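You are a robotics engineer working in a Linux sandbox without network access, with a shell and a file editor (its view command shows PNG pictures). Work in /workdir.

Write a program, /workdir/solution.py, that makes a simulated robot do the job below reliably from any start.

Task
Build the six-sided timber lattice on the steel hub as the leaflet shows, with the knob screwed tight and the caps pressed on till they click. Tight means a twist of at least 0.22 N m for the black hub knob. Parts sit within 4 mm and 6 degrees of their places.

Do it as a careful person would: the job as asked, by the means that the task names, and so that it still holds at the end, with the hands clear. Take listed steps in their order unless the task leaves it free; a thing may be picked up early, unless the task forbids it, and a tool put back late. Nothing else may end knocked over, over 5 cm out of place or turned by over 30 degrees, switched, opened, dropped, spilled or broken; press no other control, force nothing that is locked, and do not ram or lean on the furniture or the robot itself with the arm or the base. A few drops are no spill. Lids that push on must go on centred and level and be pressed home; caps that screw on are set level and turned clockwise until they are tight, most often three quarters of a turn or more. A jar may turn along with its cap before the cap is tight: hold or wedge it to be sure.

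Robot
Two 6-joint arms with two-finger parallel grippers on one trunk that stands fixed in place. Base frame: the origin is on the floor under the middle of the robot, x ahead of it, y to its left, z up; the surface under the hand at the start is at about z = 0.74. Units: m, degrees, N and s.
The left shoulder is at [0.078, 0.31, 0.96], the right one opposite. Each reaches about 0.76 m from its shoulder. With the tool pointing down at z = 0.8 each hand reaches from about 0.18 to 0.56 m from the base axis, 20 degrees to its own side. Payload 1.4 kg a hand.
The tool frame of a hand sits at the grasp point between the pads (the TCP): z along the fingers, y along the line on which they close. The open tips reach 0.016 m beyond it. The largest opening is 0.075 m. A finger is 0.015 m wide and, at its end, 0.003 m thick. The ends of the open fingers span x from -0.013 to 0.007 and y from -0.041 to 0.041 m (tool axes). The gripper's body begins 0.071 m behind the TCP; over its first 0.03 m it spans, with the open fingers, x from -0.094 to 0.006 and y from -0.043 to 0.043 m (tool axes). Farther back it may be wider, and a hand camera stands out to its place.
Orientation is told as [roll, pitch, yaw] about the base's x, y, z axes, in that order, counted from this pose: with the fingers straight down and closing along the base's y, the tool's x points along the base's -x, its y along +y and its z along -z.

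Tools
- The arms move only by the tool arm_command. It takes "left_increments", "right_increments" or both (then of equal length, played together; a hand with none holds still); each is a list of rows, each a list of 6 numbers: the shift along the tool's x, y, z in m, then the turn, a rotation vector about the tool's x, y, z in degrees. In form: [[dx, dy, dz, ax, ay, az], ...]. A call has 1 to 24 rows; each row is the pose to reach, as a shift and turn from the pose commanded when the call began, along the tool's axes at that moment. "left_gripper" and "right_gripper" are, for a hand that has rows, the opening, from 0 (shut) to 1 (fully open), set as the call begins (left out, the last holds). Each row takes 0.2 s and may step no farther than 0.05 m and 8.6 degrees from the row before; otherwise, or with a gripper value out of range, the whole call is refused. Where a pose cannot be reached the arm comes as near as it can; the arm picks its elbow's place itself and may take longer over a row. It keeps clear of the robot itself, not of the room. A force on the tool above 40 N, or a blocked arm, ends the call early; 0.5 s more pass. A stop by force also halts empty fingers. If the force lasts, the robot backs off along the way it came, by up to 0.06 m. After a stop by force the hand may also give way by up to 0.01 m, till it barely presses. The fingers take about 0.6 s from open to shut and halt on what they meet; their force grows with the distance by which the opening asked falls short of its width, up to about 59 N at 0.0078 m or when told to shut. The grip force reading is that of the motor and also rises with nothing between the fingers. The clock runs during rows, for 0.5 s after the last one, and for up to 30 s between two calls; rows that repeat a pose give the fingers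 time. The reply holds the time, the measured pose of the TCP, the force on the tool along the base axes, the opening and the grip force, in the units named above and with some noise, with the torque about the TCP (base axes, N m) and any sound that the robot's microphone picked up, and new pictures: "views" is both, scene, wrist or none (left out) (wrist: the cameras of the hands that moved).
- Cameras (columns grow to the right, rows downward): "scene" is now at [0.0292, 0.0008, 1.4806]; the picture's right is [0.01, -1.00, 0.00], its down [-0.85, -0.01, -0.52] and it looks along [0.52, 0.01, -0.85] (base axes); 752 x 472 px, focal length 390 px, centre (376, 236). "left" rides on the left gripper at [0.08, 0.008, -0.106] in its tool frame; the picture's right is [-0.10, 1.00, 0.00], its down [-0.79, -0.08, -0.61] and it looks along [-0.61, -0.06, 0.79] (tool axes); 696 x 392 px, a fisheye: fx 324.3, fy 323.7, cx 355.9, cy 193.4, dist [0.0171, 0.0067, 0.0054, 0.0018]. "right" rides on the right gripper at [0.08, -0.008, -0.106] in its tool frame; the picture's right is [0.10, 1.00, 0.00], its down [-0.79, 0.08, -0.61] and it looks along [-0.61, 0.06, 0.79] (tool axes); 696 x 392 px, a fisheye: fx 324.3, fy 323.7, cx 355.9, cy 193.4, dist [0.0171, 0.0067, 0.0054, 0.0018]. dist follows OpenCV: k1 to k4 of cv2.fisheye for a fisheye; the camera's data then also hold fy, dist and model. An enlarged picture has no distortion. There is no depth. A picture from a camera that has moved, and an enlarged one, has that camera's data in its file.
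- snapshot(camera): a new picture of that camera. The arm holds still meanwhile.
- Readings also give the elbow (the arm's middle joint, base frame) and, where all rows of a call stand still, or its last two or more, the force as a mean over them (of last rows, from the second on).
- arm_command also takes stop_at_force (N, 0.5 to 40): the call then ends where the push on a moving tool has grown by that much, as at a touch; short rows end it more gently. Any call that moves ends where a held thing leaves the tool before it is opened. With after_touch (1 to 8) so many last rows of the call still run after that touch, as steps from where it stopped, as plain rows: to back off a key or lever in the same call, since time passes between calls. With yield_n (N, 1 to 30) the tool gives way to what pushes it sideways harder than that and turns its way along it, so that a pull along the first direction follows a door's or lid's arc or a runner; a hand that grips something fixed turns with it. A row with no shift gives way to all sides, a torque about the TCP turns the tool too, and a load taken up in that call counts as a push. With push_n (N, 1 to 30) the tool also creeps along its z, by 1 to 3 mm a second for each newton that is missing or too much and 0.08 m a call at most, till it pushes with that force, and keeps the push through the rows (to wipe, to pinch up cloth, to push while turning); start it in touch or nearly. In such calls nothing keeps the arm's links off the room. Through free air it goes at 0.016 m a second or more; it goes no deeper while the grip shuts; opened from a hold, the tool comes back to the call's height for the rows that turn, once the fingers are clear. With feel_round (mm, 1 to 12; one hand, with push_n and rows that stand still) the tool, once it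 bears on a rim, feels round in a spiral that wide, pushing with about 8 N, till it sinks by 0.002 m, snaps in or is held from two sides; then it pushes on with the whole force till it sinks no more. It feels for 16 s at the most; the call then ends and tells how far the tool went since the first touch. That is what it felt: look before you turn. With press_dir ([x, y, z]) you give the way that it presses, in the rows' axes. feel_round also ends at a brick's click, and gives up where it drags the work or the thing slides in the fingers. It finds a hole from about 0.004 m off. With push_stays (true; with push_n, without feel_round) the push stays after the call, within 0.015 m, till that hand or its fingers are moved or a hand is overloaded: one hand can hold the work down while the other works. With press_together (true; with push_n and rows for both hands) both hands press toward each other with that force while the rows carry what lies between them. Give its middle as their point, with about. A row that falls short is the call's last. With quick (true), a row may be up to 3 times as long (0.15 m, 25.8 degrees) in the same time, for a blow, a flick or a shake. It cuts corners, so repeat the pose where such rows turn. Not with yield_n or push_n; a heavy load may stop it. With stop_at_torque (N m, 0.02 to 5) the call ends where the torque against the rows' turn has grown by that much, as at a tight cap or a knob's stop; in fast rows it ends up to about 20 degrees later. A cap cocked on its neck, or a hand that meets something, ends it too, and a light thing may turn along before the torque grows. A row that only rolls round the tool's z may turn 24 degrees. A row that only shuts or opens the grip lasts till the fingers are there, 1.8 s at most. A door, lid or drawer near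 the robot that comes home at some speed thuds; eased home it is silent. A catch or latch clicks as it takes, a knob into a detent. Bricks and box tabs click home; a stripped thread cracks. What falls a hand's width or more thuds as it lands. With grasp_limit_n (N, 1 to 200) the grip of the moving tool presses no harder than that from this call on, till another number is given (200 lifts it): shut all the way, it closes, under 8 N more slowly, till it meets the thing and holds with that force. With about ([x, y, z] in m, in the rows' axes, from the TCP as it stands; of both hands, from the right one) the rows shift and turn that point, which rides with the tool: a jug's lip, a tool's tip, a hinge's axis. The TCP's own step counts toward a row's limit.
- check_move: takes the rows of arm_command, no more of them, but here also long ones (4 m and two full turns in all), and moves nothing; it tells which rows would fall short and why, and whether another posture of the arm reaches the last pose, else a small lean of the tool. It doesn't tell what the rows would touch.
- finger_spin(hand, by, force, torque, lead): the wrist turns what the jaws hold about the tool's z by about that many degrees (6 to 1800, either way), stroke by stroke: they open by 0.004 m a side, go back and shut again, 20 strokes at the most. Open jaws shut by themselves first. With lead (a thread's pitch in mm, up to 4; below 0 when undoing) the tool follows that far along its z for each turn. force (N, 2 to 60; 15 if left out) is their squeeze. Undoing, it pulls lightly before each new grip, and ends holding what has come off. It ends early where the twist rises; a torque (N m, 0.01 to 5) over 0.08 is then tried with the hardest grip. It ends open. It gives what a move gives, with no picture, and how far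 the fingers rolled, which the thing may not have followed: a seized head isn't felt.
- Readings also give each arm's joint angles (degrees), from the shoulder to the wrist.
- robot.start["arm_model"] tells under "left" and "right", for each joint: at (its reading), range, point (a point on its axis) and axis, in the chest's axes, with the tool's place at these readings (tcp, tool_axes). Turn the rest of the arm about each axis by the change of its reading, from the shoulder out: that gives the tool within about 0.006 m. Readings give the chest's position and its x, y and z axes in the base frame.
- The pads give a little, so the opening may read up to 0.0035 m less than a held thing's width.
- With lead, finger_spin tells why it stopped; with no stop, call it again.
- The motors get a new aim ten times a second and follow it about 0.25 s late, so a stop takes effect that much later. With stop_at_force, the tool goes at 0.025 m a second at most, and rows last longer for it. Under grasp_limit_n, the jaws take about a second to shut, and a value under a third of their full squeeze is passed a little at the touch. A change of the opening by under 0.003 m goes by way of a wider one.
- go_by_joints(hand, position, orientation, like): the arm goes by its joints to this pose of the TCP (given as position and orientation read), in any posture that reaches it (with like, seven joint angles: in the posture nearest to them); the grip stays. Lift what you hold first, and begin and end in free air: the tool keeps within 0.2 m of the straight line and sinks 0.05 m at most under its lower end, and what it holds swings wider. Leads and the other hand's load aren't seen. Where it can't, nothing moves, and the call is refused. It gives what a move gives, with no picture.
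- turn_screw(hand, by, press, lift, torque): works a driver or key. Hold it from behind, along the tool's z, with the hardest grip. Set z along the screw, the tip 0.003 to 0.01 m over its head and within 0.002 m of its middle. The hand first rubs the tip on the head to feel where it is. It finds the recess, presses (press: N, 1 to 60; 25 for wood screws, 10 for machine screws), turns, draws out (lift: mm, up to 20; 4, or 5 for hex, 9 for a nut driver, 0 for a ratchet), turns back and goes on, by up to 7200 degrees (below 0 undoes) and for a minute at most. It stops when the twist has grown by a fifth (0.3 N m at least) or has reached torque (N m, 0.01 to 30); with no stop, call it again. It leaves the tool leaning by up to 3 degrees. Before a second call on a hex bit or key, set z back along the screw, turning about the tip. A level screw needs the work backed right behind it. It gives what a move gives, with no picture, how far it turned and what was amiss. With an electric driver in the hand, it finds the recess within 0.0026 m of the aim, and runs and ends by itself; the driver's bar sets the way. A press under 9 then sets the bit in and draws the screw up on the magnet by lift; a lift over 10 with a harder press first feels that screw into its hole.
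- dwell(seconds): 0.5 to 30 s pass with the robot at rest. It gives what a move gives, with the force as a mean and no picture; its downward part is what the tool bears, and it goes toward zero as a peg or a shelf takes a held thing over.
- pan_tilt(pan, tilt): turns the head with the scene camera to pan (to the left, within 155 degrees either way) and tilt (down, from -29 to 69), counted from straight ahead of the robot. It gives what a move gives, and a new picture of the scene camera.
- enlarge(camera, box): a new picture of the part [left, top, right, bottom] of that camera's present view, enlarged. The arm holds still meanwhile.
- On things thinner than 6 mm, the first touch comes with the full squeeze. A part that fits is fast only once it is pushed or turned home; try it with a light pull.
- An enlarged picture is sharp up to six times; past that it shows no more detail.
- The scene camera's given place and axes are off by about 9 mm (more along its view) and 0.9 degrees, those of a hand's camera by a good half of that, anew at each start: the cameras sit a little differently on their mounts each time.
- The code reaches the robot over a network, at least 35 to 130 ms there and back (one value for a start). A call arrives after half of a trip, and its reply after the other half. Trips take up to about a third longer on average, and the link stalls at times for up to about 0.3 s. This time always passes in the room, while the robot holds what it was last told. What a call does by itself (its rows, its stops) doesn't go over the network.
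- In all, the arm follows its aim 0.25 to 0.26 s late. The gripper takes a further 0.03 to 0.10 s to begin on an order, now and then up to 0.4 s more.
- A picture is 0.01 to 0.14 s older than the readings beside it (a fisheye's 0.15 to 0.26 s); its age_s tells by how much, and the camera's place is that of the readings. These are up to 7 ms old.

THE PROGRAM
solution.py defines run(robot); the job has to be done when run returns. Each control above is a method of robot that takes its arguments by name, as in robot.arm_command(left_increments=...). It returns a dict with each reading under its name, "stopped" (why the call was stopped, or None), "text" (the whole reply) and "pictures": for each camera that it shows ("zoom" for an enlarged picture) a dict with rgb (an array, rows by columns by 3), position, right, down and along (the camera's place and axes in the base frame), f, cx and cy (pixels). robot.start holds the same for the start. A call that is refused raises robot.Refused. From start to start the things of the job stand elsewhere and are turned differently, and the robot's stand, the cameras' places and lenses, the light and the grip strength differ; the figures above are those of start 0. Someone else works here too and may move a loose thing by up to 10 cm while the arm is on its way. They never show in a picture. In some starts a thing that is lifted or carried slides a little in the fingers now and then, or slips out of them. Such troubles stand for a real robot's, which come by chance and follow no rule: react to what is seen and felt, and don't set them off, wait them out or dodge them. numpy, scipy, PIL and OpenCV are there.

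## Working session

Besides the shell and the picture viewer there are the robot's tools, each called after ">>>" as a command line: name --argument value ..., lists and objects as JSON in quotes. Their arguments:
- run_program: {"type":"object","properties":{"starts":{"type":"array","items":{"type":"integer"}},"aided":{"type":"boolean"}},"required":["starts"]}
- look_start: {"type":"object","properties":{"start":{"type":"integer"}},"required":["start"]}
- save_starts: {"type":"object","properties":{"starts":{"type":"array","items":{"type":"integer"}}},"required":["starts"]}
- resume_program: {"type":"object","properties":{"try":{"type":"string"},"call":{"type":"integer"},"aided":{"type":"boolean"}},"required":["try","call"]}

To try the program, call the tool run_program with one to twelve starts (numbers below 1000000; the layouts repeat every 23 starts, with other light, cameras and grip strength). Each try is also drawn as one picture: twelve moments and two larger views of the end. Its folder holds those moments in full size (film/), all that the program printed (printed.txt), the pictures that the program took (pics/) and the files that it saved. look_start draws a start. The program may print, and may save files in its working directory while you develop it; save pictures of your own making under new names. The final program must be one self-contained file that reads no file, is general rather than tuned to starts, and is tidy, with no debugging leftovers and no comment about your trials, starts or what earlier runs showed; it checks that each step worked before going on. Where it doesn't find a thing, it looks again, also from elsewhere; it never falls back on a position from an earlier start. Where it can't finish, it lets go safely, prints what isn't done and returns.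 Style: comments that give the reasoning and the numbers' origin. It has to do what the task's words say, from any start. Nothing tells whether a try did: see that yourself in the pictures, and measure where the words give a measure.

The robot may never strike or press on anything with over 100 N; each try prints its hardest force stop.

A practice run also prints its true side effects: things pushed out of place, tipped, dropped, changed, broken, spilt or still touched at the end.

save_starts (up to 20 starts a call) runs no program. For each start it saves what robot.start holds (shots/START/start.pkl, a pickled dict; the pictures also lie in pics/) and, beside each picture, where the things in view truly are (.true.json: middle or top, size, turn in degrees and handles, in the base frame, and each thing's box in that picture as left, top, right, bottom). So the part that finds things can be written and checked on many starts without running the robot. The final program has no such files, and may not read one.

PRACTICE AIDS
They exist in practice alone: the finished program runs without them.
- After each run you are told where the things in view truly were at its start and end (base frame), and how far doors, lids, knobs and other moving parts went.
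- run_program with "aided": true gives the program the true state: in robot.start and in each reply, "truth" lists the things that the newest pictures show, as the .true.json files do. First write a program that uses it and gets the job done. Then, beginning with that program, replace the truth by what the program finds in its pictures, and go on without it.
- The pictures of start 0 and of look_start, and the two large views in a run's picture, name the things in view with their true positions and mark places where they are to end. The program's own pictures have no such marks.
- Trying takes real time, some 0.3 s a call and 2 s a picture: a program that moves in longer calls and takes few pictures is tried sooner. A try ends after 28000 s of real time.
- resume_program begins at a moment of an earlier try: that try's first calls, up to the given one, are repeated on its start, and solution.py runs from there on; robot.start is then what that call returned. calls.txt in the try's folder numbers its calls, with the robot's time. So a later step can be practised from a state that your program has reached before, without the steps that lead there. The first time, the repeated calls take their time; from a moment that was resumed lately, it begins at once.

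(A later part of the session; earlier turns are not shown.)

```bash
cd /workdir; cat src/a90_arm.py src/b30_job.py
```

```text
# ----------------------------------------------------------------------------
# Moving an arm
# ----------------------------------------------------------------------------

class Setback(Exception):
    """A step didn't work; the program has to look round and plan anew."""


class Unreachable(Setback):
    """The arm can't go that way."""


def line(a, b, step):
    """The poses after a on the straight way to b, at most step (m) apart, or a like turn."""
    way = step_of(inverse(a) @ b)
    count = int(np.ceil(max(norm(way[:3]), 0.25 * norm(way[3:]), 1e-9) / step))
    return [between(a, b, (k + 1) / count) for k in range(count)]


class Arm(Hand):
    """A soft joint only moves once its command is ahead of it by what its friction takes. So
    each joint's command leads by that much while it moves, and by the bend that a load causes."""

    SLACK = np.array([0.22, 0.38, 0.3, 0.33, 0.4, 0.35]) * DEG
    STIFFNESS = np.array([80, 80, 80, 10, 10, 10])   # N m for each radian

    def __init__(self, call, belief, start, name):
        super().__init__(belief, start, name)
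        self.call = call
        self.command = self.reading   # rows count from the pose last commanded, which isn't told
        self.held, self.calibrated = None, False

    def aim(self, reading, lead=0.0, push=0.0):
        """The command that holds the tool at a reading, pushing down with that force."""
        joints = self.linkage.angles(reading)
        jacobian = self.linkage.forward(joints)[1]
        # With its command more than some 13 cm ahead, the robot takes the arm for blocked.
        push = min(push, 0.125 / norm(jacobian[:3] @ (jacobian[2] / self.STIFFNESS)))
        lead = lead + jacobian[2] * (9.81 * self.load - push) / self.STIFFNESS
        return self.linkage.forward(self.linkage.within(joints + lead))[0]

    def play(self, commands, opening=None, **options):
        """Send these commanded poses, in as many rows and calls as the robot's limits ask for."""
        poses = [self.command]
        for command in commands:
            way = step_of(inverse(poses[-1]) @ command)
            count = int(max(norm(way[:3]) / 0.047, norm(way[3:]) / (8 * DEG))) + 1
            poses += [between(poses[-1], command, (k + 1) / count) for k in range(count)]
        if opening is not None:
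            options[self.name + "_gripper"] = float(np.clip(opening / FULL_OPENING, 0, 1))
        views = options.pop("views", "none")
        for first in range(1, len(poses), 24):
            chunk = poses[first:first + 24]
            rows = [(step_of(inverse(self.command) @ T) / spread(1000, 1)).tolist() for T in chunk]
            reply = self.call("arm_command", **{self.name + "_increments": rows}, **options,
                              views=views if first + 24 >= len(poses) else "none")
            self.command = chunk[-1]
            if reply["stopped"] or "out of reach" in reply["text"]:
                self.command = self.aim(self.reading)
                if reply["stopped"]:
                    raise Setback(f"the {self.name} arm was stopped: {reply['stopped']}")
                raise Unreachable(f"the {self.name} arm fell short")
        return reply

    def leading(self, readings, push=0.0):
        """The commands that take the tool through these readings."""
        at, sides, commands = self.linkage.angles(self.reading), np.zeros(6), []
        for reading, joints in zip(readings, self.linkage.solve(np.array(readings))[0]):
            if abs(joints - self.linkage.within(joints)).max() > 8 * DEG:
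                raise Unreachable(f"a joint of the {self.name} arm is at its end")
            moving = abs(joints - at) > 0.04 * DEG
            sides, at = np.where(moving, np.sign(joints - at), sides), np.where(moving, joints, at)
            commands.append(self.aim(reading, sides * self.SLACK, push))
        return commands

    def follow(self, readings, wait=2, free=True, **options):
        """Go through these readings, wait there for so many rows, and ease off."""
        commands = self.leading(readings)
        reply = self.play(commands + commands[-1:] * wait + [self.aim(readings[-1])], **options)
        if free:   # then what the tool is off by is partly an error of the command as counted here
            self.command = between(self.command, self.aim(self.reading), 0.4)
        return reply

    def go(self, *tools, step=12 * MM, **options):
        """Go straight through these true poses, all of them near."""
        readings = [self.reading]
        for tool in tools:
            readings += readings[-1:] + line(readings[-1], self.reading_for(tool), step)
        return self.follow(readings[2:], **options)

    def press(self, tool, force, stir=0.0, **options):
        """Bear down toward this pose with that force, stirring in a circle of that radius."""
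        reading = self.reading_for(tool)
        commands = [self.aim(reading, push=force * part) for part in np.linspace(0, 1, 3 + int(force / 5))[1:]]
        for angle in np.arange(16) * 45 * DEG if stir else ():
            commands.append(shift(*apply(spin(angle), min(1, 0.4 + angle / 8) * stir * X)) @ self.aim(reading, push=force))
        return self.play(commands + [self.aim(reading, push=force)] * 2, **options)

    def relax(self, **options):
        """Stay where the tool is, without pushing."""
        return self.play(line(self.command, self.aim(self.reading), 0.02) + [self.aim(self.reading)], **options)

    def off(self, tool):
        """How far the tool is from a pose, with turns counted at 7 cm from it."""
        way = step_of(inverse(tool) @ self.pose)
        return np.hypot(norm(way[:3]), 0.07 * norm(way[3:]))

    def settle(self, tool, tolerance, tries):
        for _ in range(tries):
            if self.off(tool) > tolerance:
                self.go(tool, wait=1)
        return self.off(tool)

    def grip(self, opening, **options):
        return self.play([self.command] * 3, opening, **options)

    def raised(self, tool, height, inward=0.0):
        """The tool raised by that much, and drawn in as far as asked or as its reach demands."""
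        toward = (self.linkage.base - tool[:3, 3]) * (1, 1, 0)
        steps = np.clip(norm(toward) - 0.3, 0, inward) + np.arange(40) * 5 * MM
        tools = shift(*np.outer(steps, unit(toward)).T) @ lifted(tool, height)
        room = self.reach(tools)[1] / DEG
        # A degree of room, up to 10, is worth a centimetre; the first three are a must.
        return tools[np.argmax(np.minimum(room, 10) + 10 * np.minimum(room, 3) - 100 * steps)]

    def swing(self, stations):
        """Readings on the way by the joints to the last of these, slowing down as near to each as the joints go."""
        joints, readings = self.linkage.within(self.linkage.solve(np.array(stations))[0]), []
        for a, b, first, last in zip(stations, stations[1:], joints, joints[1:]):
            length = max(norm(b[:3, 3] - a[:3, 3]) / 0.028, abs(last - first).max() / (4.5 * DEG))
            if length > 0.02:
                count = int(length) + 2
                parts = 0.5 - 0.5 * np.cos(np.pi * np.arange(1, count + 1) / count)
                readings += [self.linkage.forward(first + part * (last - first))[0] for part in parts]
        return readings[:-1] + stations[-1:]

    def travel(self, tool, room, opening=None, **options):
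        """Go to a pose in free air by the lowest way that keeps 2 cm from everything."""
        start, best = self.pose, (np.inf, None, 0)
        width = max(self.opening, opening or 0)
        for lift, inward in sorted(itertools.product((-1, 0, 0.03, 0.06, 0.1, 0.16), (0, 0.1, 0.2)), key=sum):
            top = min(max(start[2, 3], tool[2, 3]) + lift, 1.02)   # no higher can the hand point down
            corners = [self.raised(end, max(top - end[2, 3], 0), inward) for end in (start, tool)]
            readings = self.swing([self.reading, *map(self.reading_for, corners + [tool])])
            tools = np.array([start] + [self.model(self.linkage.angles(T), T, self.belief.x)[0] for T in readings])
            gaps = room.gaps(self, tools, width)
            # Near the ends, no more room can be asked for than they have themselves.
            wanted = np.min([gaps[end] + 0.25 * norm(tools[:, :3, 3] - tools[end, :3, 3]) for end in (0, -1)], 0)
            lack = (np.minimum(wanted, 20 * MM) - gaps).max()
            if lack < best[0]:
                best = lack, readings, gaps.min() - min(gaps[0], 0)
            if lack < 2 * MM:
                break
        if best[2] < -1 * MM:
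            raise Unreachable(f"the {self.name} hand has no clear way")
        return self.follow(best[1], opening=opening, **options)


# ----------------------------------------------------------------------------
# The job
# ----------------------------------------------------------------------------

class Job(Fitter):
    """Goes through the leaflet's steps. Each move is planned from what is known then, so after
    a setback it is enough to empty the hands and look round."""

    def __init__(self, robot):
        super().__init__(robot)
        self.site, self.founded = None, False   # where the hub belongs, and whether it has been there
        self.move = None                        # the move under way
        self.surveyed = None                    # the leaflet's step for which all was last checked

    def due(self):
        """The leaflet's step that is to be done, or None after the last."""
        return min((seat.step for seat in self.seats if not seat.part or seat.kind is KNOB and not self.tight), default=None)

    def planner(self):
        if self.site is None:
            planner = Planner(self.arms, self.bench, self.parts, self.seats)
            self.site = planner.choose_site() if planner.bare else self.hub.pose
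            self.founded = norm(self.site[:2, 3] - self.hub.pose[:2, 3]) < 1e-6
        # A hub that has slid by a little stays there; one that has been pushed away has to go back.
        back = (self.site - self.hub.pose)[:2, 3]
        site = shift(*back * (norm(back) > 0.015)) @ self.hub.pose if self.founded else self.site
        return Planner(self.arms, self.bench, self.parts, self.seats, site)

    def look_round(self):
        puzzles = self.survey()
        for arm in self.arms:
            if not arm.calibrated:
                self.calibrate(arm)
                self.park(arm)
        self.search(puzzles)
        if not self.hub.known:
            raise Setback("the hub isn't found")
        if len(self.lattice()) == 1 and self.site is not None and norm(self.hub.pose[:2, 3] - self.site[:2, 3]) > 0.02:
            self.site = None
        self.surveyed = self.due()

    def step(self, fetch):
        """Make the next move; without fetch, parts that are out of reach wait till they are due."""
        knob = next(seat.part for seat in self.seats if seat.kind is KNOB)
        self.move = move = self.knob_move(knob) if knob and not self.tight else self.planner().next_move(fetch)
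        if move is None or move.action == "drag":   # then the lattice stays wherever it is afterwards
            self.site = None
        if move is None:
            raise Setback(f"no part for step {self.due()} can be taken")
        known = len(self.known())
        getattr(self, move.action)(move)
        self.founded |= move.part is self.hub
        if len(self.known()) < known or move.action == "drag":
            self.surveyed = None
        self.move = None

    def recover(self):
        """After a move that failed, get the hand empty and away from the parts."""
        move = self.move
        arm, part = move.arm, move.part
        part.snags.append((arm, move.grasp))
        move.setbacks += 1
        arm.relax(opening=0 if arm.held else None)
        if arm.held and arm.opening < 3 * MM:
            arm.held, arm.load = None, 0.0
            self.lose(part)
        if not arm.held:
            arm.grip(max(arm.opening + PLAY, move.width + 2 * PLAY))
            arm.go(arm.raised(arm.pose, 0.04), wait=0)
        elif part.seat or move.seat and self.clicked(move):
            self.release(move)
        else:
            away = self.planner().put_away(move) if move.setbacks < 3 else None
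            if away:
                arm.go(arm.raised(arm.pose, np.clip(TABLE + PIN_TOP + 0.01 - part.pose[2, 3], 0.01, 0.045)), wait=0)
                self.put(away)
            else:
                self.set_down(arm)
        self.move = None

    def set_down(self, arm):
        """Lower what the hand holds onto whatever lies below, and let it go."""
        lowest = apply(arm.held.pose, arm.held.kind.shape.points)[:, 2].min()
        with contextlib.suppress(Setback):
            arm.go(shift(z=TABLE - lowest) @ arm.pose, step=4 * MM, stop_at_force=8)
        self.lose(self.let_go(arm, None))
        arm.go(arm.raised(arm.pose, 0.04), wait=0)

    def build(self):
        """Go on till the lattice is whole, or till eight setbacks or 30 moves have brought no progress."""
        progress = setbacks = moves = 0
        while setbacks < 8 and moves < 30:
            try:
                if self.move:
                    self.recover()
                if self.surveyed is None or self.surveyed != self.due():
                    self.look_round()
                if not self.due():
                    return
                moves += 1
                self.step(fetch=moves <= 15)
            except Setback as setback:
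                print(f"Setback: {setback}.")
                self.surveyed = None
                setbacks += 1
            if len(self.lattice()) + self.tight > progress:
                progress, setbacks, moves = len(self.lattice()) + self.tight, 0, 0

    def leave(self):
        """Empty the hands and take them away, whatever has happened."""
        for _ in range(4):
            with contextlib.suppress(Setback):
                if self.move:
                    self.recover()
                for arm in self.arms:
                    self.park(arm)
                return

    def faults(self):
        """What isn't as the task asks."""
        faults = [] if self.tight else ["the knob isn't tight"]
        for seat in self.seats:
            if not seat.part:
                faults.append(f"a {seat.kind.name} of step {seat.step} isn't mounted")
            elif norm(seat.part.local[:3, 3] - seat.local[:3, 3]) > 4 * MM:
                faults.append(f"a {seat.kind.name} seems to be over 4 mm off its place")
        if self.clicks < sum(part.kind is CAP for part in self.lattice()):
            faults.append("a cap was heard to pop off")
        return faults


def run(robot):
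    job = Job(robot)
    try:
        job.build()
    finally:
        job.leave()
    print("Not done: " + "; ".join(job.faults()) + "." if job.faults() else "The lattice is built.")
```

```bash
cd /workdir; sed -n '/^\[99\]/,/^\[112\]/p' runs/042_start41/log.txt | cut -c1-260 | head -60; sed -n 98,112p runs/042_start41/calls.txt | cut -c1-400; cat src/b10_eyes.py
```

```text
[99]   > arm_command stopped in row 10 (right hand): the held thing left the tool; the commanded pose is now the measured one
[99] SETBACK the right arm was stopped: stopped in row 10 (right hand): the held thing left the tool; the commanded pose is now the measured one
[99] RECOVER hub held True op 0.0 at [452.2  61.1 771.5]
[100]   lose hub 0 [452.4  61.4 772.4]
[106]   identify scene hub True [430.0  38.5 740.0] [428.3  38.6 740.0   0.0   0.0  19.7]
[106] ROUND step 2 missing [] hub [428.3  38.6  19.7] skews []
[106] MOVE sweep lath 10 right to [ 397.8 -361.2] push knob [ 739.8 -144.5] -> [ 701.2 -145.9] from [ 397.8 -361.2  740.0] lean 0 tilt 0 at [60.0  0.0 17.5] w 24 cost 0.8 t 234.9
[107]   > arm_command right hand out of reach, approached as far as the arm can: row 1 (row 1: joint 4 at its end (1 is at the shoulder); short by 0.019 m and 3.0 degrees)
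[107] SETBACK the right arm fell short
[107] RECOVER lath held False op 36.0 at [ 397.8 -361.2  740.0]
[109] SETBACK a joint of the right arm is at its end
[109] RECOVER lath held False op 42.3 at [ 397.8 -361.2  740.0]
[111] SETBACK a joint of the right arm is at its end
[111] RECOVER lath held False op 48.0 at [ 397.8 -361.2  740.0]
[113] SETBACK a joint of the right arm is at its end
[113] RECOVER lath held False op 54.2 at [ 397.8 -361.2  740.0]
[115] SETBACK a joint of the right arm is at its end
[115] RECOVER lath held False op 60.0 at [ 397.8 -361.2  740.0]
[117] SETBACK a joint of the right arm is at its end
[117] RECOVER lath held False op 66.1 at [ 397.8 -361.2  740.0]
[119] SETBACK a joint of the right arm is at its end
[119] RECOVER lath held False op 72.4 at [ 397.8 -361.2  740.0]
[121] SETBACK a joint of the right arm is at its end
[121] RECOVER lath held False op 75.1 at [ 397.8 -361.2  740.0]
[123] SETBACK a joint of the right arm is at its end
[123] RECOVER lath held False op 75.1 at [ 397.8 -361.2  740.0]
[125] SETBACK a joint of the right arm is at its end
[125] RECOVER lath held False op 75.1 at [ 397.8 -361.2  740.0]
[127] SETBACK a joint of the right arm is at its end
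98 218.1 s arm_command
99 221.2 s arm_command
100 222.2 s arm_command
101 223.6 s arm_command
102 225.3 s arm_command
103 230.9 s arm_command
104 233.9 s arm_command
105 234.9 s pan_tilt
106 235.1 s enlarge
107 238.0 s arm_command
108 239.0 s arm_command
109 240.3 s arm_command
110 241.3 s arm_command
111 242.5 s arm_command
112 243.5 s arm_command

# ----------------------------------------------------------------------------
# Keeping track of the parts
# ----------------------------------------------------------------------------

class Workshop:
    """The robot and the parts, and the ways to look at them."""

    def __init__(self, robot):
        self.robot, self.belief = robot, Belief()
        self.head = Camera("scene", self.belief, np.eye(4), None, spread(np.array([7, 7, 11]), 0.7))
        self.plate = Frame(self.belief, np.eye(4))
        self.parts = [Part(self.belief, kind) for kind in KINDS for _ in range(kind.count)]
        self.hub, self.seats = self.parts[0], make_seats()
        self.arms = [Arm(self.call, self.belief, robot.start, name) for name in ("left", "right")]
        self.bench = None
        self.sight = None   # the newest picture of a hand's camera
        self.clicks = 0     # the caps heard to snap on, less those heard to pop off
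        self.tight = False  # whether the knob is

    def call(self, name, **arguments):
        try:
            reply = getattr(self.robot, name)(**arguments)
        except self.robot.Refused as refusal:
            raise Setback(f"{name} was refused: {refusal}") from refusal
        if "left_position" in reply:
            for arm in self.arms:
                arm.read(reply)
        for text in reply["text"].splitlines():
            if text.startswith("heard"):
                self.clicks += text.count("snap") - text.count("pop")
        return reply

    def known(self):
        return [part for part in self.parts if part.known]

    def lattice(self):
        return [self.hub] + [seat.part for seat in self.seats if seat.part]

    def room(self):
        return Room(self.bench, self.arms, self.known())

    def missing(self):
        return [part for part in self.parts if not part.known]

    def screens(self):
        fingers = {finger: finger.kind.shape for arm in self.arms for finger in arm.fingers}
        return {self.plate: PLATE} | {arm: PALM for arm in self.arms} | fingers

    def view(self, camera, data):
        picture = Picture(data)
        if camera is self.head:
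            camera.anchor = picture.pose
        camera.hues = picture.bench_hues(picture.pose, camera.hues)
        picture.classify(camera.hues)
        return Sight(picture, camera, self.known(), self.screens())

    def enlarged(self, camera, box):
        return self.view(camera, self.call("enlarge", camera=camera.name, box=[int(edge) for edge in box])["pictures"]["zoom"])

    def zoom(self, sight, points):
        """The same view, enlarged round these points if that shows them much better."""
        size = np.array([sight.picture.width, sight.picture.height])
        pixels = sight.picture.project(apply(inverse(sight.camera.pose), points))
        share = max(1 / 6, (1.5 * np.ptp(pixels, axis=0) / size).max())   # past six times, there is no more detail
        if share > 0.6:
            sight.things = self.known()
            return sight
        half = np.ceil(size * share / 2)
        middle = np.clip(np.rint((pixels.min(0) + pixels.max(0)) / 2), half, size - half)
        return self.enlarged(sight.camera, (*(middle - half), *(middle + half)))

    def park(self, arm):
        """Beside the shoulder, the arm is out of the head's view and of the other arm's way."""
        tool = flat(0.12, arm.side * 0.58, arm.side * 60 * DEG, 1.0) @ pose(FINGERS_DOWN)
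        if arm.off(tool) < 0.08:
            return
        try:
            if self.bench:
                arm.travel(tool, self.room(), wait=0)
            else:
                arm.follow(arm.swing([arm.reading, arm.raised(arm.reading, max(1 - arm.reading[2, 3], 0)), tool]), wait=0)
        except Unreachable:
            # The robot finds a way by itself, but that may sag by 5 cm, so it has to begin high up.
            with contextlib.suppress(Unreachable):
                arm.go(arm.raised(arm.pose, max(TABLE + 0.2 - arm.pose[2, 3], 0)), step=20 * MM)
            joints = np.zeros(7)
            joints[arm.linkage.used] = arm.linkage.angles(tool) / DEG
            self.call("go_by_joints", hand=arm.name, position=tool[:3, 3].tolist(), orientation=[0, 0, arm.side * 60],
                      like=joints.tolist())
            arm.command = arm.aim(arm.reading)

    def lose(self, part):
        """The part isn't where it was believed to be."""
        if part.seat:
            part.seat.part = None
        if part.parent:
            part.hand_over(None)
        part.known, part.strayed, part.seat, part.kind = False, True, None, part.kind.upright

    def check_lattice(self, wide):
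        """Find the lattice anew, in case it has been moved, and see that no part has left it."""
        lattice = self.lattice()
        for moved in (False, True):
            if moved:
                wide.track(lattice, self.hub, [sliding(50, 20)], (len(lattice) + 1) // 2)
            close = self.zoom(wide, apply(self.hub.pose, circle_points(PIN_CIRCLE, SPOKE_HEIGHT)))
            visible = list(close.visible(lattice))
            good = close.track(visible, self.hub, (sliding(1, 1), sliding(8, 5)), max(len(visible) // 2, 1))
            if good:
                for part in lattice[1:]:
                    if part not in good and close.lacks(part) and not (self.tight and part.seat.step <= 3):
                        self.lose(part)
                return
        if len(lattice) > 1:
            raise Setback("the lattice isn't seen")
        self.lose(self.hub)

    def pick_out(self, sight):
        """Look for the missing parts in a picture, and tell where their colours show although none fits.
        Only a hand's camera is near enough to make out a part that lies on top of others."""
        puzzles = []
        for height, kind in itertools.product([TABLE] + [TABLE + 0.026] * (sight.camera is not self.head), KINDS):
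            missing = [part for part in self.missing() if part.kind is kind and (part.strayed or height == TABLE)]
            sight.things = self.known()
            places = sight.spot(kind, self.bench.in_view, len(missing) + 2, height) if missing else []
            pixels = [sight.picture.project(apply(inverse(sight.camera.pose), place[:3, 3])) for place in places]
            for place, pixel in zip(places, pixels):
                if missing:
                    # Each fit tells more about the camera, and so about where a pixel lies.
                    place[:2, 3] = sight.picture.ground(sight.camera.pose, pixel, height)[:2]
                    if self.zoom(sight, apply(place, kind.shape.points)).identify(missing[0], place):
                        self.found(missing.pop(0))
                    else:
                        puzzles.append(place[:2, 3])
        return puzzles

    def found(self, part):
        """Tidy up what a fit has told about a part."""
        seat = next(seat for seat in self.seats if seat.kind is KNOB)
        if part.kind is KNOB and len(self.lattice()) == 7 and norm(part.pose[:2, 3] - self.hub.pose[:2, 3]) < 5 * MM:
            # Its thread may have taken, so it can't be treated as loose.
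            part.hand_over(self.hub)
            seat.part, part.seat = part, seat
        elif part.pose[2, 3] != TABLE and not part.perched:
            part.lay_flat(sliding(3, 3))

    def survey(self):
        """Check all parts with the head's camera, and look for those whose places aren't known."""
        for arm in self.arms:
            self.park(arm)
        wide = self.view(self.head, self.call("pan_tilt", pan=0, tilt=58)["pictures"]["scene"])
        self.bench = self.bench or Bench(wide.picture, self.head)
        if self.hub.known:
            self.check_lattice(wide)
        for part in self.known():
            if part not in self.lattice() and wide.lacks(part):
                self.lose(part)
        return self.pick_out(wide)

    def search(self, puzzles):
        """Look for what the head doesn't find with the hands' cameras: where it was last and where the
        head was puzzled, twice and each time from another side, then behind the plate's edge, then all over."""
        places = 2 * ([part.pose[:2, 3] for part in self.missing() if part.strayed] + puzzles[:3])
        places += [self.hub.pose[:2, 3]] * self.hub.known + [(0.2, 0.3), (0.2, -0.3)]
        for x, y in places + [(0.5, 0.35), (0.55, 0.1), (0.2, 0), (0.55, -0.2), (0.5, -0.5)]:
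            if self.missing():
                arm, other = self.arms[::1 if y > RANDOM.uniform(-0.12, 0.12) else -1]
                self.park(other)
                x = max(x, 0.23)   # nearer than that, the arms' feet leave the hand no room
                dx, dy = (x, y) - arm.linkage.base[:2]
                # Far places can only be seen with the hand pointing outward, near ones only with it turned in.
                yaws = np.arctan2(dy, dx) + RANDOM.uniform(-1, 1, 36) * np.linspace(50, 180, 36) * DEG
                tools = flat(x, y, yaws, TABLE) @ shift(-0.05) @ pose(turn(-15 * DEG * Y) @ FINGERS_DOWN)
                tools = np.array([arm.raised(tool, 0.16) for tool in tools])
                fit = (arm.reach(tools)[1] > 3 * DEG) & (self.room().hand_gaps(arm, tools, FULL_OPENING) > 5 * MM)
                fit &= off_plate(apply(tools, [arm.camera.local[:3, 3]]))[:, 0] > 0.01
                with contextlib.suppress(Unreachable):
                    if fit.any():
                        self.see(arm, arm.travel(tools[fit.argmax()], self.room(), FULL_OPENING, wait=3, views="wrist"))
                        self.pick_out(self.sight)

    def calibrate(self, arm):
        """Learn where the camera sits from the fingers, and the arm's errors from the parts."""
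        for y, z, yaw, tilt, opening in ((0.3, 0.93, 10, 0, 75), (0.14, 0.9, -65, 15, 30), (0.3, 0.88, 45, 25, 50)):
            tool = flat(0.38, arm.side * y, arm.side * yaw * DEG, z) @ pose(turn(-tilt * DEG * Y) @ FINGERS_DOWN)
            reply = arm.travel(tool, self.room(), opening * MM, wait=4, views="wrist")
            sight = self.view(arm.camera, reply["pictures"][arm.name])
            close = self.enlarged(arm.camera, (206, 110, 506, 380))
            Sight(close.picture, arm.camera, arm.fingers, {arm: PALM}).fit(arm.fingers)
            sight.fit(sight.visible(self.known()), 3)
        arm.calibrated = True

    def see(self, arm, reply=None):
        """Bring what the hand's camera shows up to date, and tell which parts it has confirmed."""
        reply = reply or arm.play([arm.command], views="wrist")
        sight, good = self.view(arm.camera, reply["pictures"][arm.name]), {}
        if arm.held:
            slips = spread(0.2, 0.2), spread(np.array([4, 0.5, 4]), 5), spread(10, 15)
            good = sight.track([arm.held], arm.held, slips, level=False)
        visible = sight.visible([part for part in self.known() if part is not arm.held])
        nearest = sorted(visible, key=lambda part: norm(part.pose[:3, 3] - arm.pose[:3, 3]))
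        lattice = [part for part in nearest if part in self.lattice()][:8]
        loose = [part for part in nearest if part not in self.lattice()][:10 - len(lattice)]
        for part in [self.hub] + loose:
            part.loosen(sliding(0.1, 0.1), level=True)
        good |= sight.fit(lattice + loose)
        clear = [part for part in lattice if visible[part].share > 0.5]
        if sum(part in good for part in clear) < len(clear) / 2:
            good |= sight.track(lattice, self.hub, (sliding(4, 3), sliding(15, 10)), (len(clear) + 1) // 2)
        for part in loose:
            if part not in good and visible[part].share > 0.5:
                good |= sight.track([part], part, (sliding(4, 4), sliding(15, 15)))
        self.sight = sight
        return good

    def viewpoint(self, arm, tool, height, things):
        """A pose about that far above the tool's, from where the hand's camera shows these things best."""
        room, camera, best = self.room(), arm.camera.local, (-np.inf, None)
        picture = Picture(self.robot.start["pictures"][arm.name])
        picture.margin = 30   # the camera may point some 5 degrees off
        level = spin(heading(tool @ spin(90 * DEG)))
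        others = [(part.kind.shape, part.pose) for part in self.known() if part is not arm.held] + [(PLATE, self.plate.pose)]
        for x, y in itertools.product((0, -0.05, 0.05), repeat=2):
            view = arm.raised(shift(*apply(level, (x, y, 0))) @ tool, height)
            if arm.reach(view[None])[1][0] < 0:
                continue
            screens = [(PALM, view)] + [(part.kind.shape, view @ part.local) for part in [*arm.fingers, arm.held] if part]
            shares = [Outline(picture, view @ camera, thing.kind, thing.pose,
                              screens + [other for other in others if other[0] is not thing.kind.shape]).share
                      for thing in things]
            merit = min(np.mean(shares), 0.75) - 3 * np.hypot(x, y)
            merit -= 200 * max(15 * MM - room.gaps(arm, view[None], arm.opening)[0], 0)
            best = max(best, (merit, view), key=lambda pair: pair[0])
        return arm.raised(tool, height) if best[1] is None else best[1]
```

```bash
cd /workdir; cat src/a50_kinematics.py; cat src/b20_job.py
```

```text
# ----------------------------------------------------------------------------
# The arms' kinematics
# ----------------------------------------------------------------------------

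class Linkage:
    """One arm as robot.start["arm_model"] describes it, in the base frame."""

    def __init__(self, start, hand):
        model = start["arm_model"][hand]
        chest = pose(np.array(start["chest axes"]).T, start["chest position"])
        self.used = [i for i, (low, high) in enumerate(model["range"]) if high > low]
        self.zero = np.radians(model["at"])[self.used]
        self.low, self.high = np.radians(model["range"])[self.used].T
        self.points = apply(chest, model["point"])[self.used]
        self.axes = unit(np.array(model["axis"])[self.used] @ chest[:3, :3].T)
        u, _, vt = np.linalg.svd(np.array(model["tool_axes"]).T)
        self.tool = chest @ pose(u @ vt, model["tcp"])
        # Stretched straight up, the arm shows the lengths that the closed solution needs.
        self.upright = np.array([0, 0, 0, 0, 90 * DEG, 0])
        tool, jacobian, points = self.forward(self.upright)
        self.signs = np.sign((jacobian[3:].T * [UP, Y, Y, Y, X, UP]).sum(1))
        self.base = np.r_[points[0, :2], points[1, 2]]
        self.shoulder = points[1, 0] - points[0, 0]
        self.upper, self.fore = np.diff(points[1:4, [2, 0]], axis=0) @ (1, 1j)
        wrist = np.r_[points[5, :2], points[4, 2]]
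        self.neck = wrist[2] - points[3, 2]
        self.wrist = apply(inverse(tool), wrist)

    def forward(self, joints):
        """The tool's pose, its Jacobian (shift and turn per joint), and the joints' places."""
        T, points, axes = np.eye(4), [], []
        for point, axis, angle in zip(self.points, self.axes, joints - self.zero):
            points.append(T[:3, :3] @ point + T[:3, 3])
            axes.append(T[:3, :3] @ axis)
            rotation = turn(axis * angle)
            T = T @ pose(rotation, point - rotation @ point)
        T = T @ self.tool
        points, axes = np.array(points), np.array(axes)
        return T, np.vstack([np.cross(axes, T[:3, 3] - points).T, axes.T]), points

    def poses(self, joints):
        """The tool's poses for a stack of joint readings."""
        tools, turns = self.tool, np.tile(np.eye(4), (len(joints), 1, 1))
        for point, axis, angles in zip(self.points[::-1], self.axes[::-1], (joints - self.zero).T[::-1]):
            turns[:, :3, :3] = Rotation.from_rotvec(np.outer(angles, axis)).as_matrix()
            tools = shift(*point) @ turns @ shift(*-point) @ tools
        return tools

    def solve(self, tools, errors=np.zeros(6)):
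        """Joint readings, elbow up, for a stack of poses, and each one's room (in radians) to the
        nearest joint limit or to the stretched elbow; below 0 the pose is out of reach."""
        x, y, z = (apply(tools, [self.wrist])[:, 0] - self.base).T
        azimuth = np.arctan2(y, x)
        axes = (spin(-azimuth) @ tools)[:, :3, :3]
        pitch = np.arctan2(axes[:, 0, 2], axes[:, 2, 2]) % (2 * np.pi)
        # In the arm's plane, places are complex numbers: up is real, outward imaginary.
        reach = z + 1j * (np.hypot(x, y) - self.shoulder) - self.neck * np.exp(1j * pitch)
        upper, fore = abs(self.upper), abs(self.fore)
        cosine = (abs(reach) ** 2 - upper ** 2 - fore ** 2) / (2 * upper * fore)
        # Near the full stretch the joints race and the robot's own solver may give up, so the arm
        # is called stretched at a bend of 18 degrees, 6 mm short of it, and never sent below 14.
        bend = np.arccos(np.clip(cosine, -1, 1))
        slack = np.where(cosine > 1, 1 - cosine, bend) - max(self.signs[2] * errors[2], 0) - 18 * DEG
        bend = np.maximum(bend, 14 * DEG)
        shoulder = wrap(np.angle(reach / (upper + fore * np.exp(1j * bend)) / self.upper))
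        elbow = bend - np.angle(self.fore / self.upper)
        joints = self.upright - errors + self.signs * np.c_[
            azimuth, shoulder, elbow, pitch - shoulder - elbow,
            -np.arcsin(np.clip(axes[:, 1, 2], -1, 1)), np.arctan2(axes[:, 1, 0], axes[:, 1, 1])]
        return joints, np.minimum(np.minimum(joints - self.low, self.high - joints).min(1), slack)

    def within(self, joints):
        """These joint angles, kept off the limits by the 1.5 degrees that a command may be off."""
        return np.clip(joints, self.low + 1.5 * DEG, self.high - 1.5 * DEG)

    def angles(self, tool):
        return self.solve(tool[None])[0][0]

    def weight(self, joints, load):
        """The torques that the arm's own weight (a guess from its looks) and a load in kg put on the joints."""
        tool, jacobian, points = self.forward(joints)
        masses = np.array([1.3, 1.0, 0.4, 0.4, 0.7, load])
        places = np.array([(points[1] + points[2]) / 2, (points[2] + points[3]) / 2, points[3], points[5],
                           apply(tool, (-0.04, 0, -0.1)), tool[:3, 3]])
        levers = np.cross(places[None] - points[:, None], -9.81 * UP) * jacobian[3:].T[:, None]
        return (levers.sum(2) * (np.arange(6)[:, None] <= (1, 2, 3, 4, 5, 5))) @ masses


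class Hand:
    """Where a hand truly is. The readings come from the motors; the truth differs by joint offsets,
    gear ratios, bending under weight, the place of the arm's foot, and a small rest that is the
    same for postures that are near each other. The filter learns all that from the pictures."""

    REST = spread(0.7, 0.1)
    TYPICAL = np.array([0, 30, 85, 50, 90, 0]) * DEG

    def __init__(self, belief, start, name):
        self.belief, self.name = belief, name
        self.side = 1 if name == "left" else -1
        self.linkage = Linkage(start, name)
        self.offsets = belief.add(np.array([1, 1.2, 1.2, 3, 3, 3]) * DEG)
        self.ratios = belief.add(np.full(6, 0.008))
        self.bending = belief.add(np.array([0, 0.2, 0.25, 0.7, 0.7, 0]) * DEG)   # for each N m
        self.foot = belief.add(spread(12, 0.7))
        self.rest = belief.add(self.REST)
        self.load, self.joints = 0.0, None
        self.fingers = [Frame(belief, np.eye(4), self) for _ in FINGERS]
        for finger, kind in zip(self.fingers, FINGERS):
            finger.kind = kind
        self.read(start)
        self.camera = Camera(name, belief, inverse(self.reading) @ Picture(start["pictures"][name]).pose, self, spread(4, 0.4))

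    def read(self, reply):
        joints = np.radians(reply[self.name + "_joint angles"])[self.linkage.used]
        if self.joints is not None:
            self.belief.fade(self.rest, self.REST, np.exp(-norm(joints - self.joints) / 0.6))
        self.joints = joints
        rotation = Rotation.from_euler("xyz", reply[self.name + "_orientation"], degrees=True).as_matrix()
        self.reading = pose(rotation @ FINGERS_DOWN, reply[self.name + "_position"])
        self.opening = reply[self.name + "_opening"]
        self.force = np.array(reply.get(self.name + "_mean force", reply[self.name + "_wrist_force"]))
        self.torque = np.array(reply[self.name + "_torque"])
        for finger, way in zip(self.fingers, (-0.5, 0.5)):
            finger.anchor = shift(y=way * self.opening)
        self.located = None

    def model(self, joints, reading, x):
        """The true pose that goes with a reading, and its twist for a change of the state."""
        linkage = self.linkage
        sweep, torques = joints - self.TYPICAL, linkage.weight(joints, self.load)
        T, jacobian, _ = linkage.forward(joints + x[self.offsets] + x[self.ratios] * sweep + x[self.bending] * torques)
        jacobian[:3] += np.cross(T[:3, 3], jacobian[3:].T).T
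        foot = shift(*linkage.base)
        T = foot @ stepped(x[self.foot]) @ inverse(foot) @ T @ inverse(linkage.forward(joints)[0]) @ reading
        J = np.zeros((6, len(x)))
        J[:, self.offsets], J[:, self.ratios], J[:, self.bending] = jacobian, jacobian * sweep, jacobian * torques
        J[:, self.foot], J[:, self.rest] = twist(foot), twist(T)
        return T @ stepped(x[self.rest]), J

    def locate(self, x):
        if self.located is None or not np.array_equal(x, self.located[0]):
            self.located = x.copy(), self.model(self.joints, self.reading, x)
        return self.located[1]

    @property
    def pose(self):
        return self.locate(self.belief.x)[0]

    def reach(self, tools):
        """Linkage.solve for true poses, with the errors of a typical posture."""
        x, linkage = self.belief.x, self.linkage
        foot = shift(*linkage.base)
        errors = x[self.offsets] + x[self.bending] * linkage.weight(self.TYPICAL, self.load)
        return linkage.solve(foot @ inverse(stepped(x[self.foot])) @ inverse(foot) @ tools, errors)

    def reading_for(self, tool):
        """The reading at which the tool truly has this pose."""
        reading = tool
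        for _ in range(3):
            joints = self.linkage.angles(reading)
            reading = reading @ inverse(self.model(joints, reading, self.belief.x)[0]) @ tool
        return reading


# ----------------------------------------------------------------------------
# Handling a part
# ----------------------------------------------------------------------------

# How far above its place a part comes to rest by itself.
PROUD = {SPOKE: 0.0, LATH: 0.0, KNOB: 7.5 * MM, CAP: 2 * MM}
PITCH = 1.25 * MM   # of the stud, an M8
HOLD_DOWN = 30      # N; under it the hub takes about 0.5 N m before it slips on the bench
TIGHT = 0.45        # N m: the task's 0.22, and as much again for the friction that leaning on the knob adds
IDLE_TWIST = 0.05   # N m that the wrist reads while it turns freely


class Fitter(Workshop):
    """Takes parts, sets them down, and mounts them."""

    def other(self, arm):
        return self.arms[1 - self.arms.index(arm)]

    def approach(self, move):
        """Look at the part from above, once more from just over its grasp, and go down round it."""
        arm, part = move.arm, move.part
        self.park(self.other(arm))
        opening = move.width + 2 * PLAY if move.width else 0
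        view = self.viewpoint(arm, part.pose @ move.grasp, 0.07, [part])
        for first in (True, False):
            good = self.see(arm, arm.travel(view, self.room(), opening, wait=3, views="wrist"))
            # From so near, a fit may fail on a part that is in its place; then its colour has to fill that place.
            if part not in good and (first or self.sight.lacks(part, 0.8)):
                if part is not self.hub and not (part.seat and self.tight):
                    self.lose(part)
                    self.pick_out(self.sight)
                raise Setback(f"a {part.kind.name} isn't where it was")
            view = lifted(part.pose @ move.grasp, 0.03)
        tool = part.pose @ move.grasp
        if not self.possible(arm, tool, opening, [part]):
            raise Setback(f"there is no room beside a {part.kind.name}")
        arm.go(view, tool)
        if arm.settle(tool, 1.5 * MM, 2) > 4 * MM:
            raise Setback(f"the fingers don't get down beside a {part.kind.name}")

    def possible(self, arm, tool, opening, ignore):
        """Whether the arm reaches this pose, and the hand has room there to within what the pictures tell."""
        return arm.reach(tool[None])[1][0] > -2 * DEG and self.room().hand_gaps(arm, tool[None], opening, ignore)[0] > -2 * MM

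    def clasp(self, move):
        """Shut the fingers on the part."""
        arm, part = move.arm, move.part
        arm.grip(0)
        if not -6 * MM < arm.opening - move.width < 4 * MM:
            if part not in self.lattice():
                self.lose(part)
            raise Setback(f"the fingers have missed a {part.kind.name}")
        part.hand_over(arm)
        arm.held = part

    def take(self, move):
        arm, part = move.arm, move.part
        self.approach(move)
        # From the lattice, a part has to come clear of the pins.
        lift = 0.03 + 0.012 * (part.pose[2, 3] > TABLE + 0.02)
        self.clasp(move)
        # The pads centre the part and square it; along them, it stays where it was.
        local = inverse(move.grasp)
        axes = np.kron(np.eye(2), abs(local[:3, :3].T))
        part.loosen(axes @ spread(np.array([0.5, 2, 0.5]), np.array([2, 1, 2])))
        part.assume(local, axes @ spread(np.array([5, 0.5, 5]), np.array([1, 5, 2])))
        arm.load = part.kind.mass
        arm.go(lifted(arm.pose, lift), wait=0)

    def tool_for(self, arm, place):
        return place @ inverse(arm.held.local)

    def let_go(self, arm, parent):
        arm.load = 0.0
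        arm.relax()
        part, arm.held = arm.held, None
        part.hand_over(parent)
        arm.grip(arm.opening + 2 * PLAY + 2 * MM)
        return part

    def put(self, move):
        """Set the held part down on the bench."""
        arm, part, place = move.arm, move.part, move.place @ move.turn
        self.see(arm, arm.travel(arm.raised(place @ move.grasp, 0.04), self.room(), wait=3, views="wrist"))
        # If it has swung in the fingers, it lands as nearly level as the hand can bring it.
        for share in np.linspace(0, 1, 5):
            tool = between(self.tool_for(arm, place), place @ move.grasp, share)
            tool = shift(z=TABLE - apply(tool @ part.local, np.vstack(part.kind.shape.corners))[:, 2].min()) @ tool
            if self.possible(arm, tool, arm.opening + 2 * PLAY, [part]):
                break
        arm.go(shift(z=0.015) @ tool, shift(z=-1.5 * MM) @ tool, step=8 * MM, free=False)
        self.let_go(arm, None)
        part.lay_flat(sliding(3, 3))
        arm.go(shift(z=0.03) @ arm.pose, wait=0)
        if part.kind in ROLLED:   # only a look tells which way it has fallen
            self.lose(part)

    def carry(self, move):
        self.take(move)
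        self.put(move)

    def push(self, arm, way):
        """Push along the bench, and come clear of what was pushed."""
        arm.go(shift(*way) @ arm.pose, step=8 * MM, free=False)
        back = shift(*(-0.01 * unit(way))) @ arm.pose
        arm.go(back, arm.raised(back, 0.04), wait=0)

    def rake(self, move):
        way = (move.place[:3, 3] - move.part.pose[:3, 3]) * (1, 1, 0)
        self.approach(move)
        self.lose(move.part)
        self.push(move.arm, way)

    def hook(self, move):
        """Set the shut fingers' corner into a bar's hole, and drag it under a light push."""
        arm, part = move.arm, move.part
        way = (move.place - part.pose)[:2, 3]
        self.approach(move)
        tool = shift(z=-4 * MM) @ part.pose @ move.grasp
        part.put(move.place, None)
        self.lose(part)
        arm.press(tool, 5)
        arm.play(arm.leading(line(arm.reading_for(tool), arm.reading_for(shift(*way) @ tool), 6 * MM), 5))
        arm.relax()
        arm.go(arm.raised(arm.pose, 0.04), wait=0)

    def sweep(self, move):
        """Take a lath by one end, draw a far part nearer with the other, and put the lath back."""
        arm, (part, blade, way, outcome) = move.arm, move.push
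        before = part.pose[:2, 3]
        self.take(move)
        self.see(arm, arm.travel(arm.raised(blade @ move.grasp, 0.06), self.room(), wait=3, views="wrist"))
        tool = self.tool_for(arm, shift(*(part.pose[:2, 3] - before)) @ blade)
        if not self.possible(arm, tool, arm.opening, [move.part]):
            raise Setback(f"the lath doesn't get behind the {part.kind.name}")
        arm.travel(arm.raised(tool, 0.03), self.room(), wait=0)
        # The stretched arm is soft enough to be sent a little into the bench, so the end is surely down.
        arm.go(shift(z=-3 * MM) @ tool, step=6 * MM, free=False)
        part.put(outcome, None, sliding(10, 10))
        self.push(arm, way)
        self.put(move)
        self.lose(part)

    def drag(self, move):
        """Slide the whole lattice along the bench, with no turn that could loosen the knob."""
        arm, way = move.arm, (move.place[:3, 3] - move.part.pose[:3, 3]) * (1, 1, 0)
        self.approach(move)
        arm.grip(0)
        before = arm.pose
        arm.go(shift(*way) @ before, step=5 * MM, free=False)
        arm.relax()
        self.hub.put(shift(*(arm.pose - before)[:2, 3]) @ self.hub.pose, None, sliding(3, 4))
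        arm.grip(move.width + 2 * PLAY)
        self.see(arm, arm.go(arm.raised(arm.pose, 0.07), wait=3, views="wrist"))

    def bearers(self, seat):
        """The parts whose pins a seat is on."""
        if seat.kind in (SPOKE, KNOB):
            return [self.hub]
        spokes = [other.part for other in self.seats if other.kind is SPOKE]
        return [spokes[(seat.number + k) % 6] for k in range(1 + (seat.kind is LATH))]

    def seat_pose(self, move):
        """Where the part has to go. Laths and caps follow the pins as these truly stand."""
        seat = move.seat
        place = self.hub.pose @ seat.local
        if seat.kind in (LATH, CAP):
            pins = np.array([apply(spoke.pose, (SPOKE_PIN, 0, PIN_TOP)) for spoke in self.bearers(seat)])
            x, y, _ = pins[-1] - pins[0]
            place = flat(*pins.mean(0)[:2], np.arctan2(y, x) if seat.kind is LATH else heading(place), place[2, 3])
        if seat.kind is SPOKE:   # as the knob comes tight, its flange swings the spokes by 1 to 2 degrees
            place = place @ shift(SPOKE_HOLE) @ spin(-0.9 * DEG) @ shift(-SPOKE_HOLE)
        return place @ move.turn

    def holes(self, move):
        """Where the part's holes are, counted from where they belong."""
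        holes = HOLES[move.part.kind]
        return apply(inverse(self.seat_pose(move)) @ move.part.pose, holes) - holes

    def sits(self, move, slack=0.0):
        """Whether the part is on its pins, as far down as it goes by itself."""
        off = self.holes(move)
        return norm(off[:, :2]).max() < 3.5 * MM and off[:, 2].max() < PROUD[move.part.kind] + move.seat.tolerance + slack

    def line_up(self, move):
        """Bring the held part to 3 mm above where it starts onto its pins; tell the tool's pose on the seat."""
        arm, part, seat = move.arm, move.part, move.seat
        above = shift(z=seat.travel + 3 * MM)
        view = self.viewpoint(arm, self.tool_for(arm, self.seat_pose(move)), 0.07, self.bearers(seat))
        good = self.see(arm, arm.travel(view, self.room(), wait=3, views="wrist"))
        if part not in good:
            raise Setback(f"the {part.kind.name} isn't seen in the fingers")
        if not any(other in good for other in self.lattice()):
            raise Setback("the lattice isn't where it was")
        tool = self.tool_for(arm, self.seat_pose(move))
        if not self.possible(arm, tool, arm.opening, [part]):
            raise Setback(f"the {part.kind.name} can't be mounted as it lies in the fingers")
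        arm.travel(shift(z=0.015) @ above @ tool, self.room(), wait=0)
        self.see(arm, arm.go(above @ tool, wait=3, views="wrist"))
        tool = self.tool_for(arm, self.seat_pose(move))
        arm.settle(above @ tool, 0.8 * MM, 3)
        arm.settle(above @ tool, 1.8 * MM, 4)
        if norm(self.holes(move)[:, :2]).max() > 2.5 * MM:
            raise Setback(f"the {part.kind.name} can't be brought over its place")
        return tool

    def clicked(self, move):
        return move.part.kind is CAP and self.clicks > move.clicks

    def slide_on(self, move):
        """Lower the held part down its pins as far as it goes, and press a cap on till it clicks."""
        arm, kind, rest = move.arm, move.part.kind, PROUD[move.part.kind]
        for again in (False, True, True):
            tool = shift(z=rest) @ self.line_up(move)
            arm.go(tool, step=4 * MM, wait=0, free=False)
            for force, stir in ((4, 0), (5, 6 * MM), (10, 6 * MM))[again:]:
                arm.press(tool, force, stir)
                if self.holes(move)[:, 2].max() < rest + 2 * MM:
                    break
            # The part may have given way in the fingers instead; only a picture tells.
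            self.see(arm, arm.relax(views="wrist"))
            down = self.sits(move)
            # A cap takes 4 to 10 N; from 25 N it slides in the fingers.
            for force in (7, 11, 15, 19) if down and kind is CAP else ():
                if not self.clicked(move):
                    arm.press(self.tool_for(arm, self.seat_pose(move)), force)
            arm.relax()   # a cap may pop off again as the arm eases
            if self.clicked(move) or down and kind is not CAP:
                return
            arm.go(shift(z=move.seat.travel + 0.01) @ tool, wait=0)
        raise Setback(f"a {kind.name} doesn't go onto its pin")

    def release(self, move):
        """Let the part go on its seat, and look whether it sits there."""
        arm, seat, tool = move.arm, move.seat, move.arm.pose
        part = self.let_go(arm, self.hub)
        self.hub.loosen(sliding(1, 1), level=True)
        for spoke in self.lattice() if seat.kind is not SPOKE else ():
            if spoke.kind is SPOKE:
                spoke.loosen(sliding(0, 0.5), about=SPOKE_HOLE * X)
        place = inverse(self.hub.pose) @ self.seat_pose(move)
        if seat.kind is KNOB:
            place = flat(0, 0, heading(part.local), part.local[2, 3])
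        part.put(place, self.hub, spread(np.array([1.5, 1.5, 4]), 2))
        seat.part, part.seat = part, seat
        arm.go(shift(z=0.03) @ arm.pose, wait=0)
        for height in (0.07, 0.11):
            good = self.see(arm, arm.travel(self.viewpoint(arm, tool, height, [part]), self.room(), wait=3, views="wrist"))
            # A cap that has clicked is home, whatever the picture makes of its height.
            if part in good and (self.clicked(move) or seat.kind is not CAP and self.sits(move, 1 * MM)):
                if seat.kind is not KNOB:
                    part.assume(place, spread(np.array([10, 10, 0.3]), np.array([0.3, 0.3, 10])))
                return
        popped = seat.kind is CAP and not self.clicked(move)
        if part in good or seat.kind is KNOB or popped or self.sight.lacks(part):
            self.lose(part)
            part.known = part in good
            raise Setback(f"a {part.kind.name} doesn't sit on its pin")

    def mount(self, move):
        self.take(move)
        move.clicks = self.clicks
        self.slide_on(move)
        if move.part.kind is KNOB:   # a first stroke makes the thread take
            move.part.seat = move.seat
            self.turn_knob(move)
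        self.release(move)

    def stroke(self, move, yaw, height):
        """How far the hand can turn the knob clockwise from that place on the stud."""
        angles = np.arange(41) * 5 * DEG
        tools = self.hub.pose @ flat(0, 0, yaw - angles, height) @ move.grasp
        free = (move.arm.reach(tools)[1] > 8 * DEG) & (self.room().hand_gaps(move.arm, tools, 60 * MM, [move.part]) > 0)
        return angles[max(np.argmin(np.r_[free, False]) - 1, 0)]

    def turn_knob(self, move):
        """One stroke, leaning on the knob so that the hub can't turn along; tell whether it is tight."""
        arm, place = move.arm, inverse(self.hub.pose) @ move.part.pose
        yaw, height = heading(place), place[2, 3]
        stroke = self.stroke(move, yaw, height)

        def tool(angle):
            return self.hub.pose @ flat(0, 0, yaw - angle, height) @ move.grasp

        def turn_through(angles, push):
            arm.play(arm.leading([arm.reading_for(tool(angle)) for angle in angles], push))

        # Pictures tell the height to 1 mm; well above the spokes, the knob spins freely.
        if height - PITCH * stroke / (2 * np.pi) > SPOKE_HEIGHT + 1.3 * MM:
            arm.press(tool(0), HOLD_DOWN / 3)
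            turn_through(np.linspace(0, stroke, 2 + int(stroke / (7 * DEG)))[1:], HOLD_DOWN / 3)
            return False
        arm.press(tool(0), HOLD_DOWN)
        angle, twists = 0.0, np.zeros(1)
        while angle < stroke:
            step = (2 if twists[-2:].max() > 0.1 or len(twists) < 3 else 8) * DEG
            turn_through([angle + step / 2, angle + step], HOLD_DOWN)
            angle += step
            twists = np.append(twists, arm.torque[2] - IDLE_TWIST)
            # A reading is off by 0.04 N m, so one alone needs a wider margin than two. A twist that
            # stays high for 18 degrees without getting there is all that the hub's hold allows.
            if twists[-1] > TIGHT + 0.08 or twists[-2:].mean() > TIGHT or np.sum(twists > 0.3) > 8:
                return True
            if np.sum(twists > 0.15) > 20:
                raise Setback("the hub turns along before the knob is tight")
        return False

    def regrip_knob(self, move):
        """Let the knob go, turn back, and take it where the longest stroke begins."""
        arm = move.arm
        knob = self.let_go(arm, self.hub)
        height = knob.local[2, 3]
        yaw = max(heading(knob.local) + np.arange(6) * 60 * DEG, key=lambda yaw: self.stroke(move, yaw, height))
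        start = self.hub.pose @ flat(0, 0, yaw, height)
        # Of the two ways round, only the one that the wrist's joint goes is open.
        about = -arm.linkage.signs[5] * (arm.reach((start @ move.grasp)[None])[0][0, 5] - arm.joints[5])
        back = about + wrap(yaw - heading(knob.local) - about)
        angles = np.linspace(back, 0, 2 + int(abs(back) / (7.5 * DEG)))
        knob.put(flat(0, 0, yaw, height), self.hub, spread(np.array([0.3, 0.3, 1.5]), np.array([1, 1, 3])))
        self.hub.loosen(sliding(0.5, 1), level=True)
        self.see(arm, arm.follow([arm.reading_for(start @ spin(-angle) @ move.grasp) for angle in angles], wait=3, views="wrist"))
        arm.settle(self.hub.pose @ flat(0, 0, heading(knob.local), knob.local[2, 3]) @ move.grasp, 1.5 * MM, 2)
        self.clasp(move)

    def knob_move(self, knob):
        """The hand and the grasp that give the longest strokes."""
        moves = [Move("screw", 0, arm, knob, GRASPS[KNOB], 0, turned, seat=knob.seat) for arm in self.arms for turned in range(6)]
        return max(moves, key=lambda move: self.stroke(move, heading(knob.local), knob.local[2, 3]))

    def screw(self, move):
        """Turn the knob till it is tight. The thread is six turns long, and a stroke up to half a turn."""
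        self.approach(move)
        self.clasp(move)
        for _ in range(40):
            if self.turn_knob(move):
                self.tight = True
                self.let_go(move.arm, self.hub).loosen(sliding(0, 4))
                self.hub.loosen(sliding(1, 4), level=True)
                for part in self.lattice()[1:-1]:
                    part.loosen(sliding(0, 1), about=SPOKE_HOLE * X)
                self.see(move.arm, move.arm.go(move.arm.raised(move.arm.pose, 0.07), wait=3, views="wrist"))
                return
            self.regrip_knob(move)
        raise Setback("the knob doesn't get tight")
```

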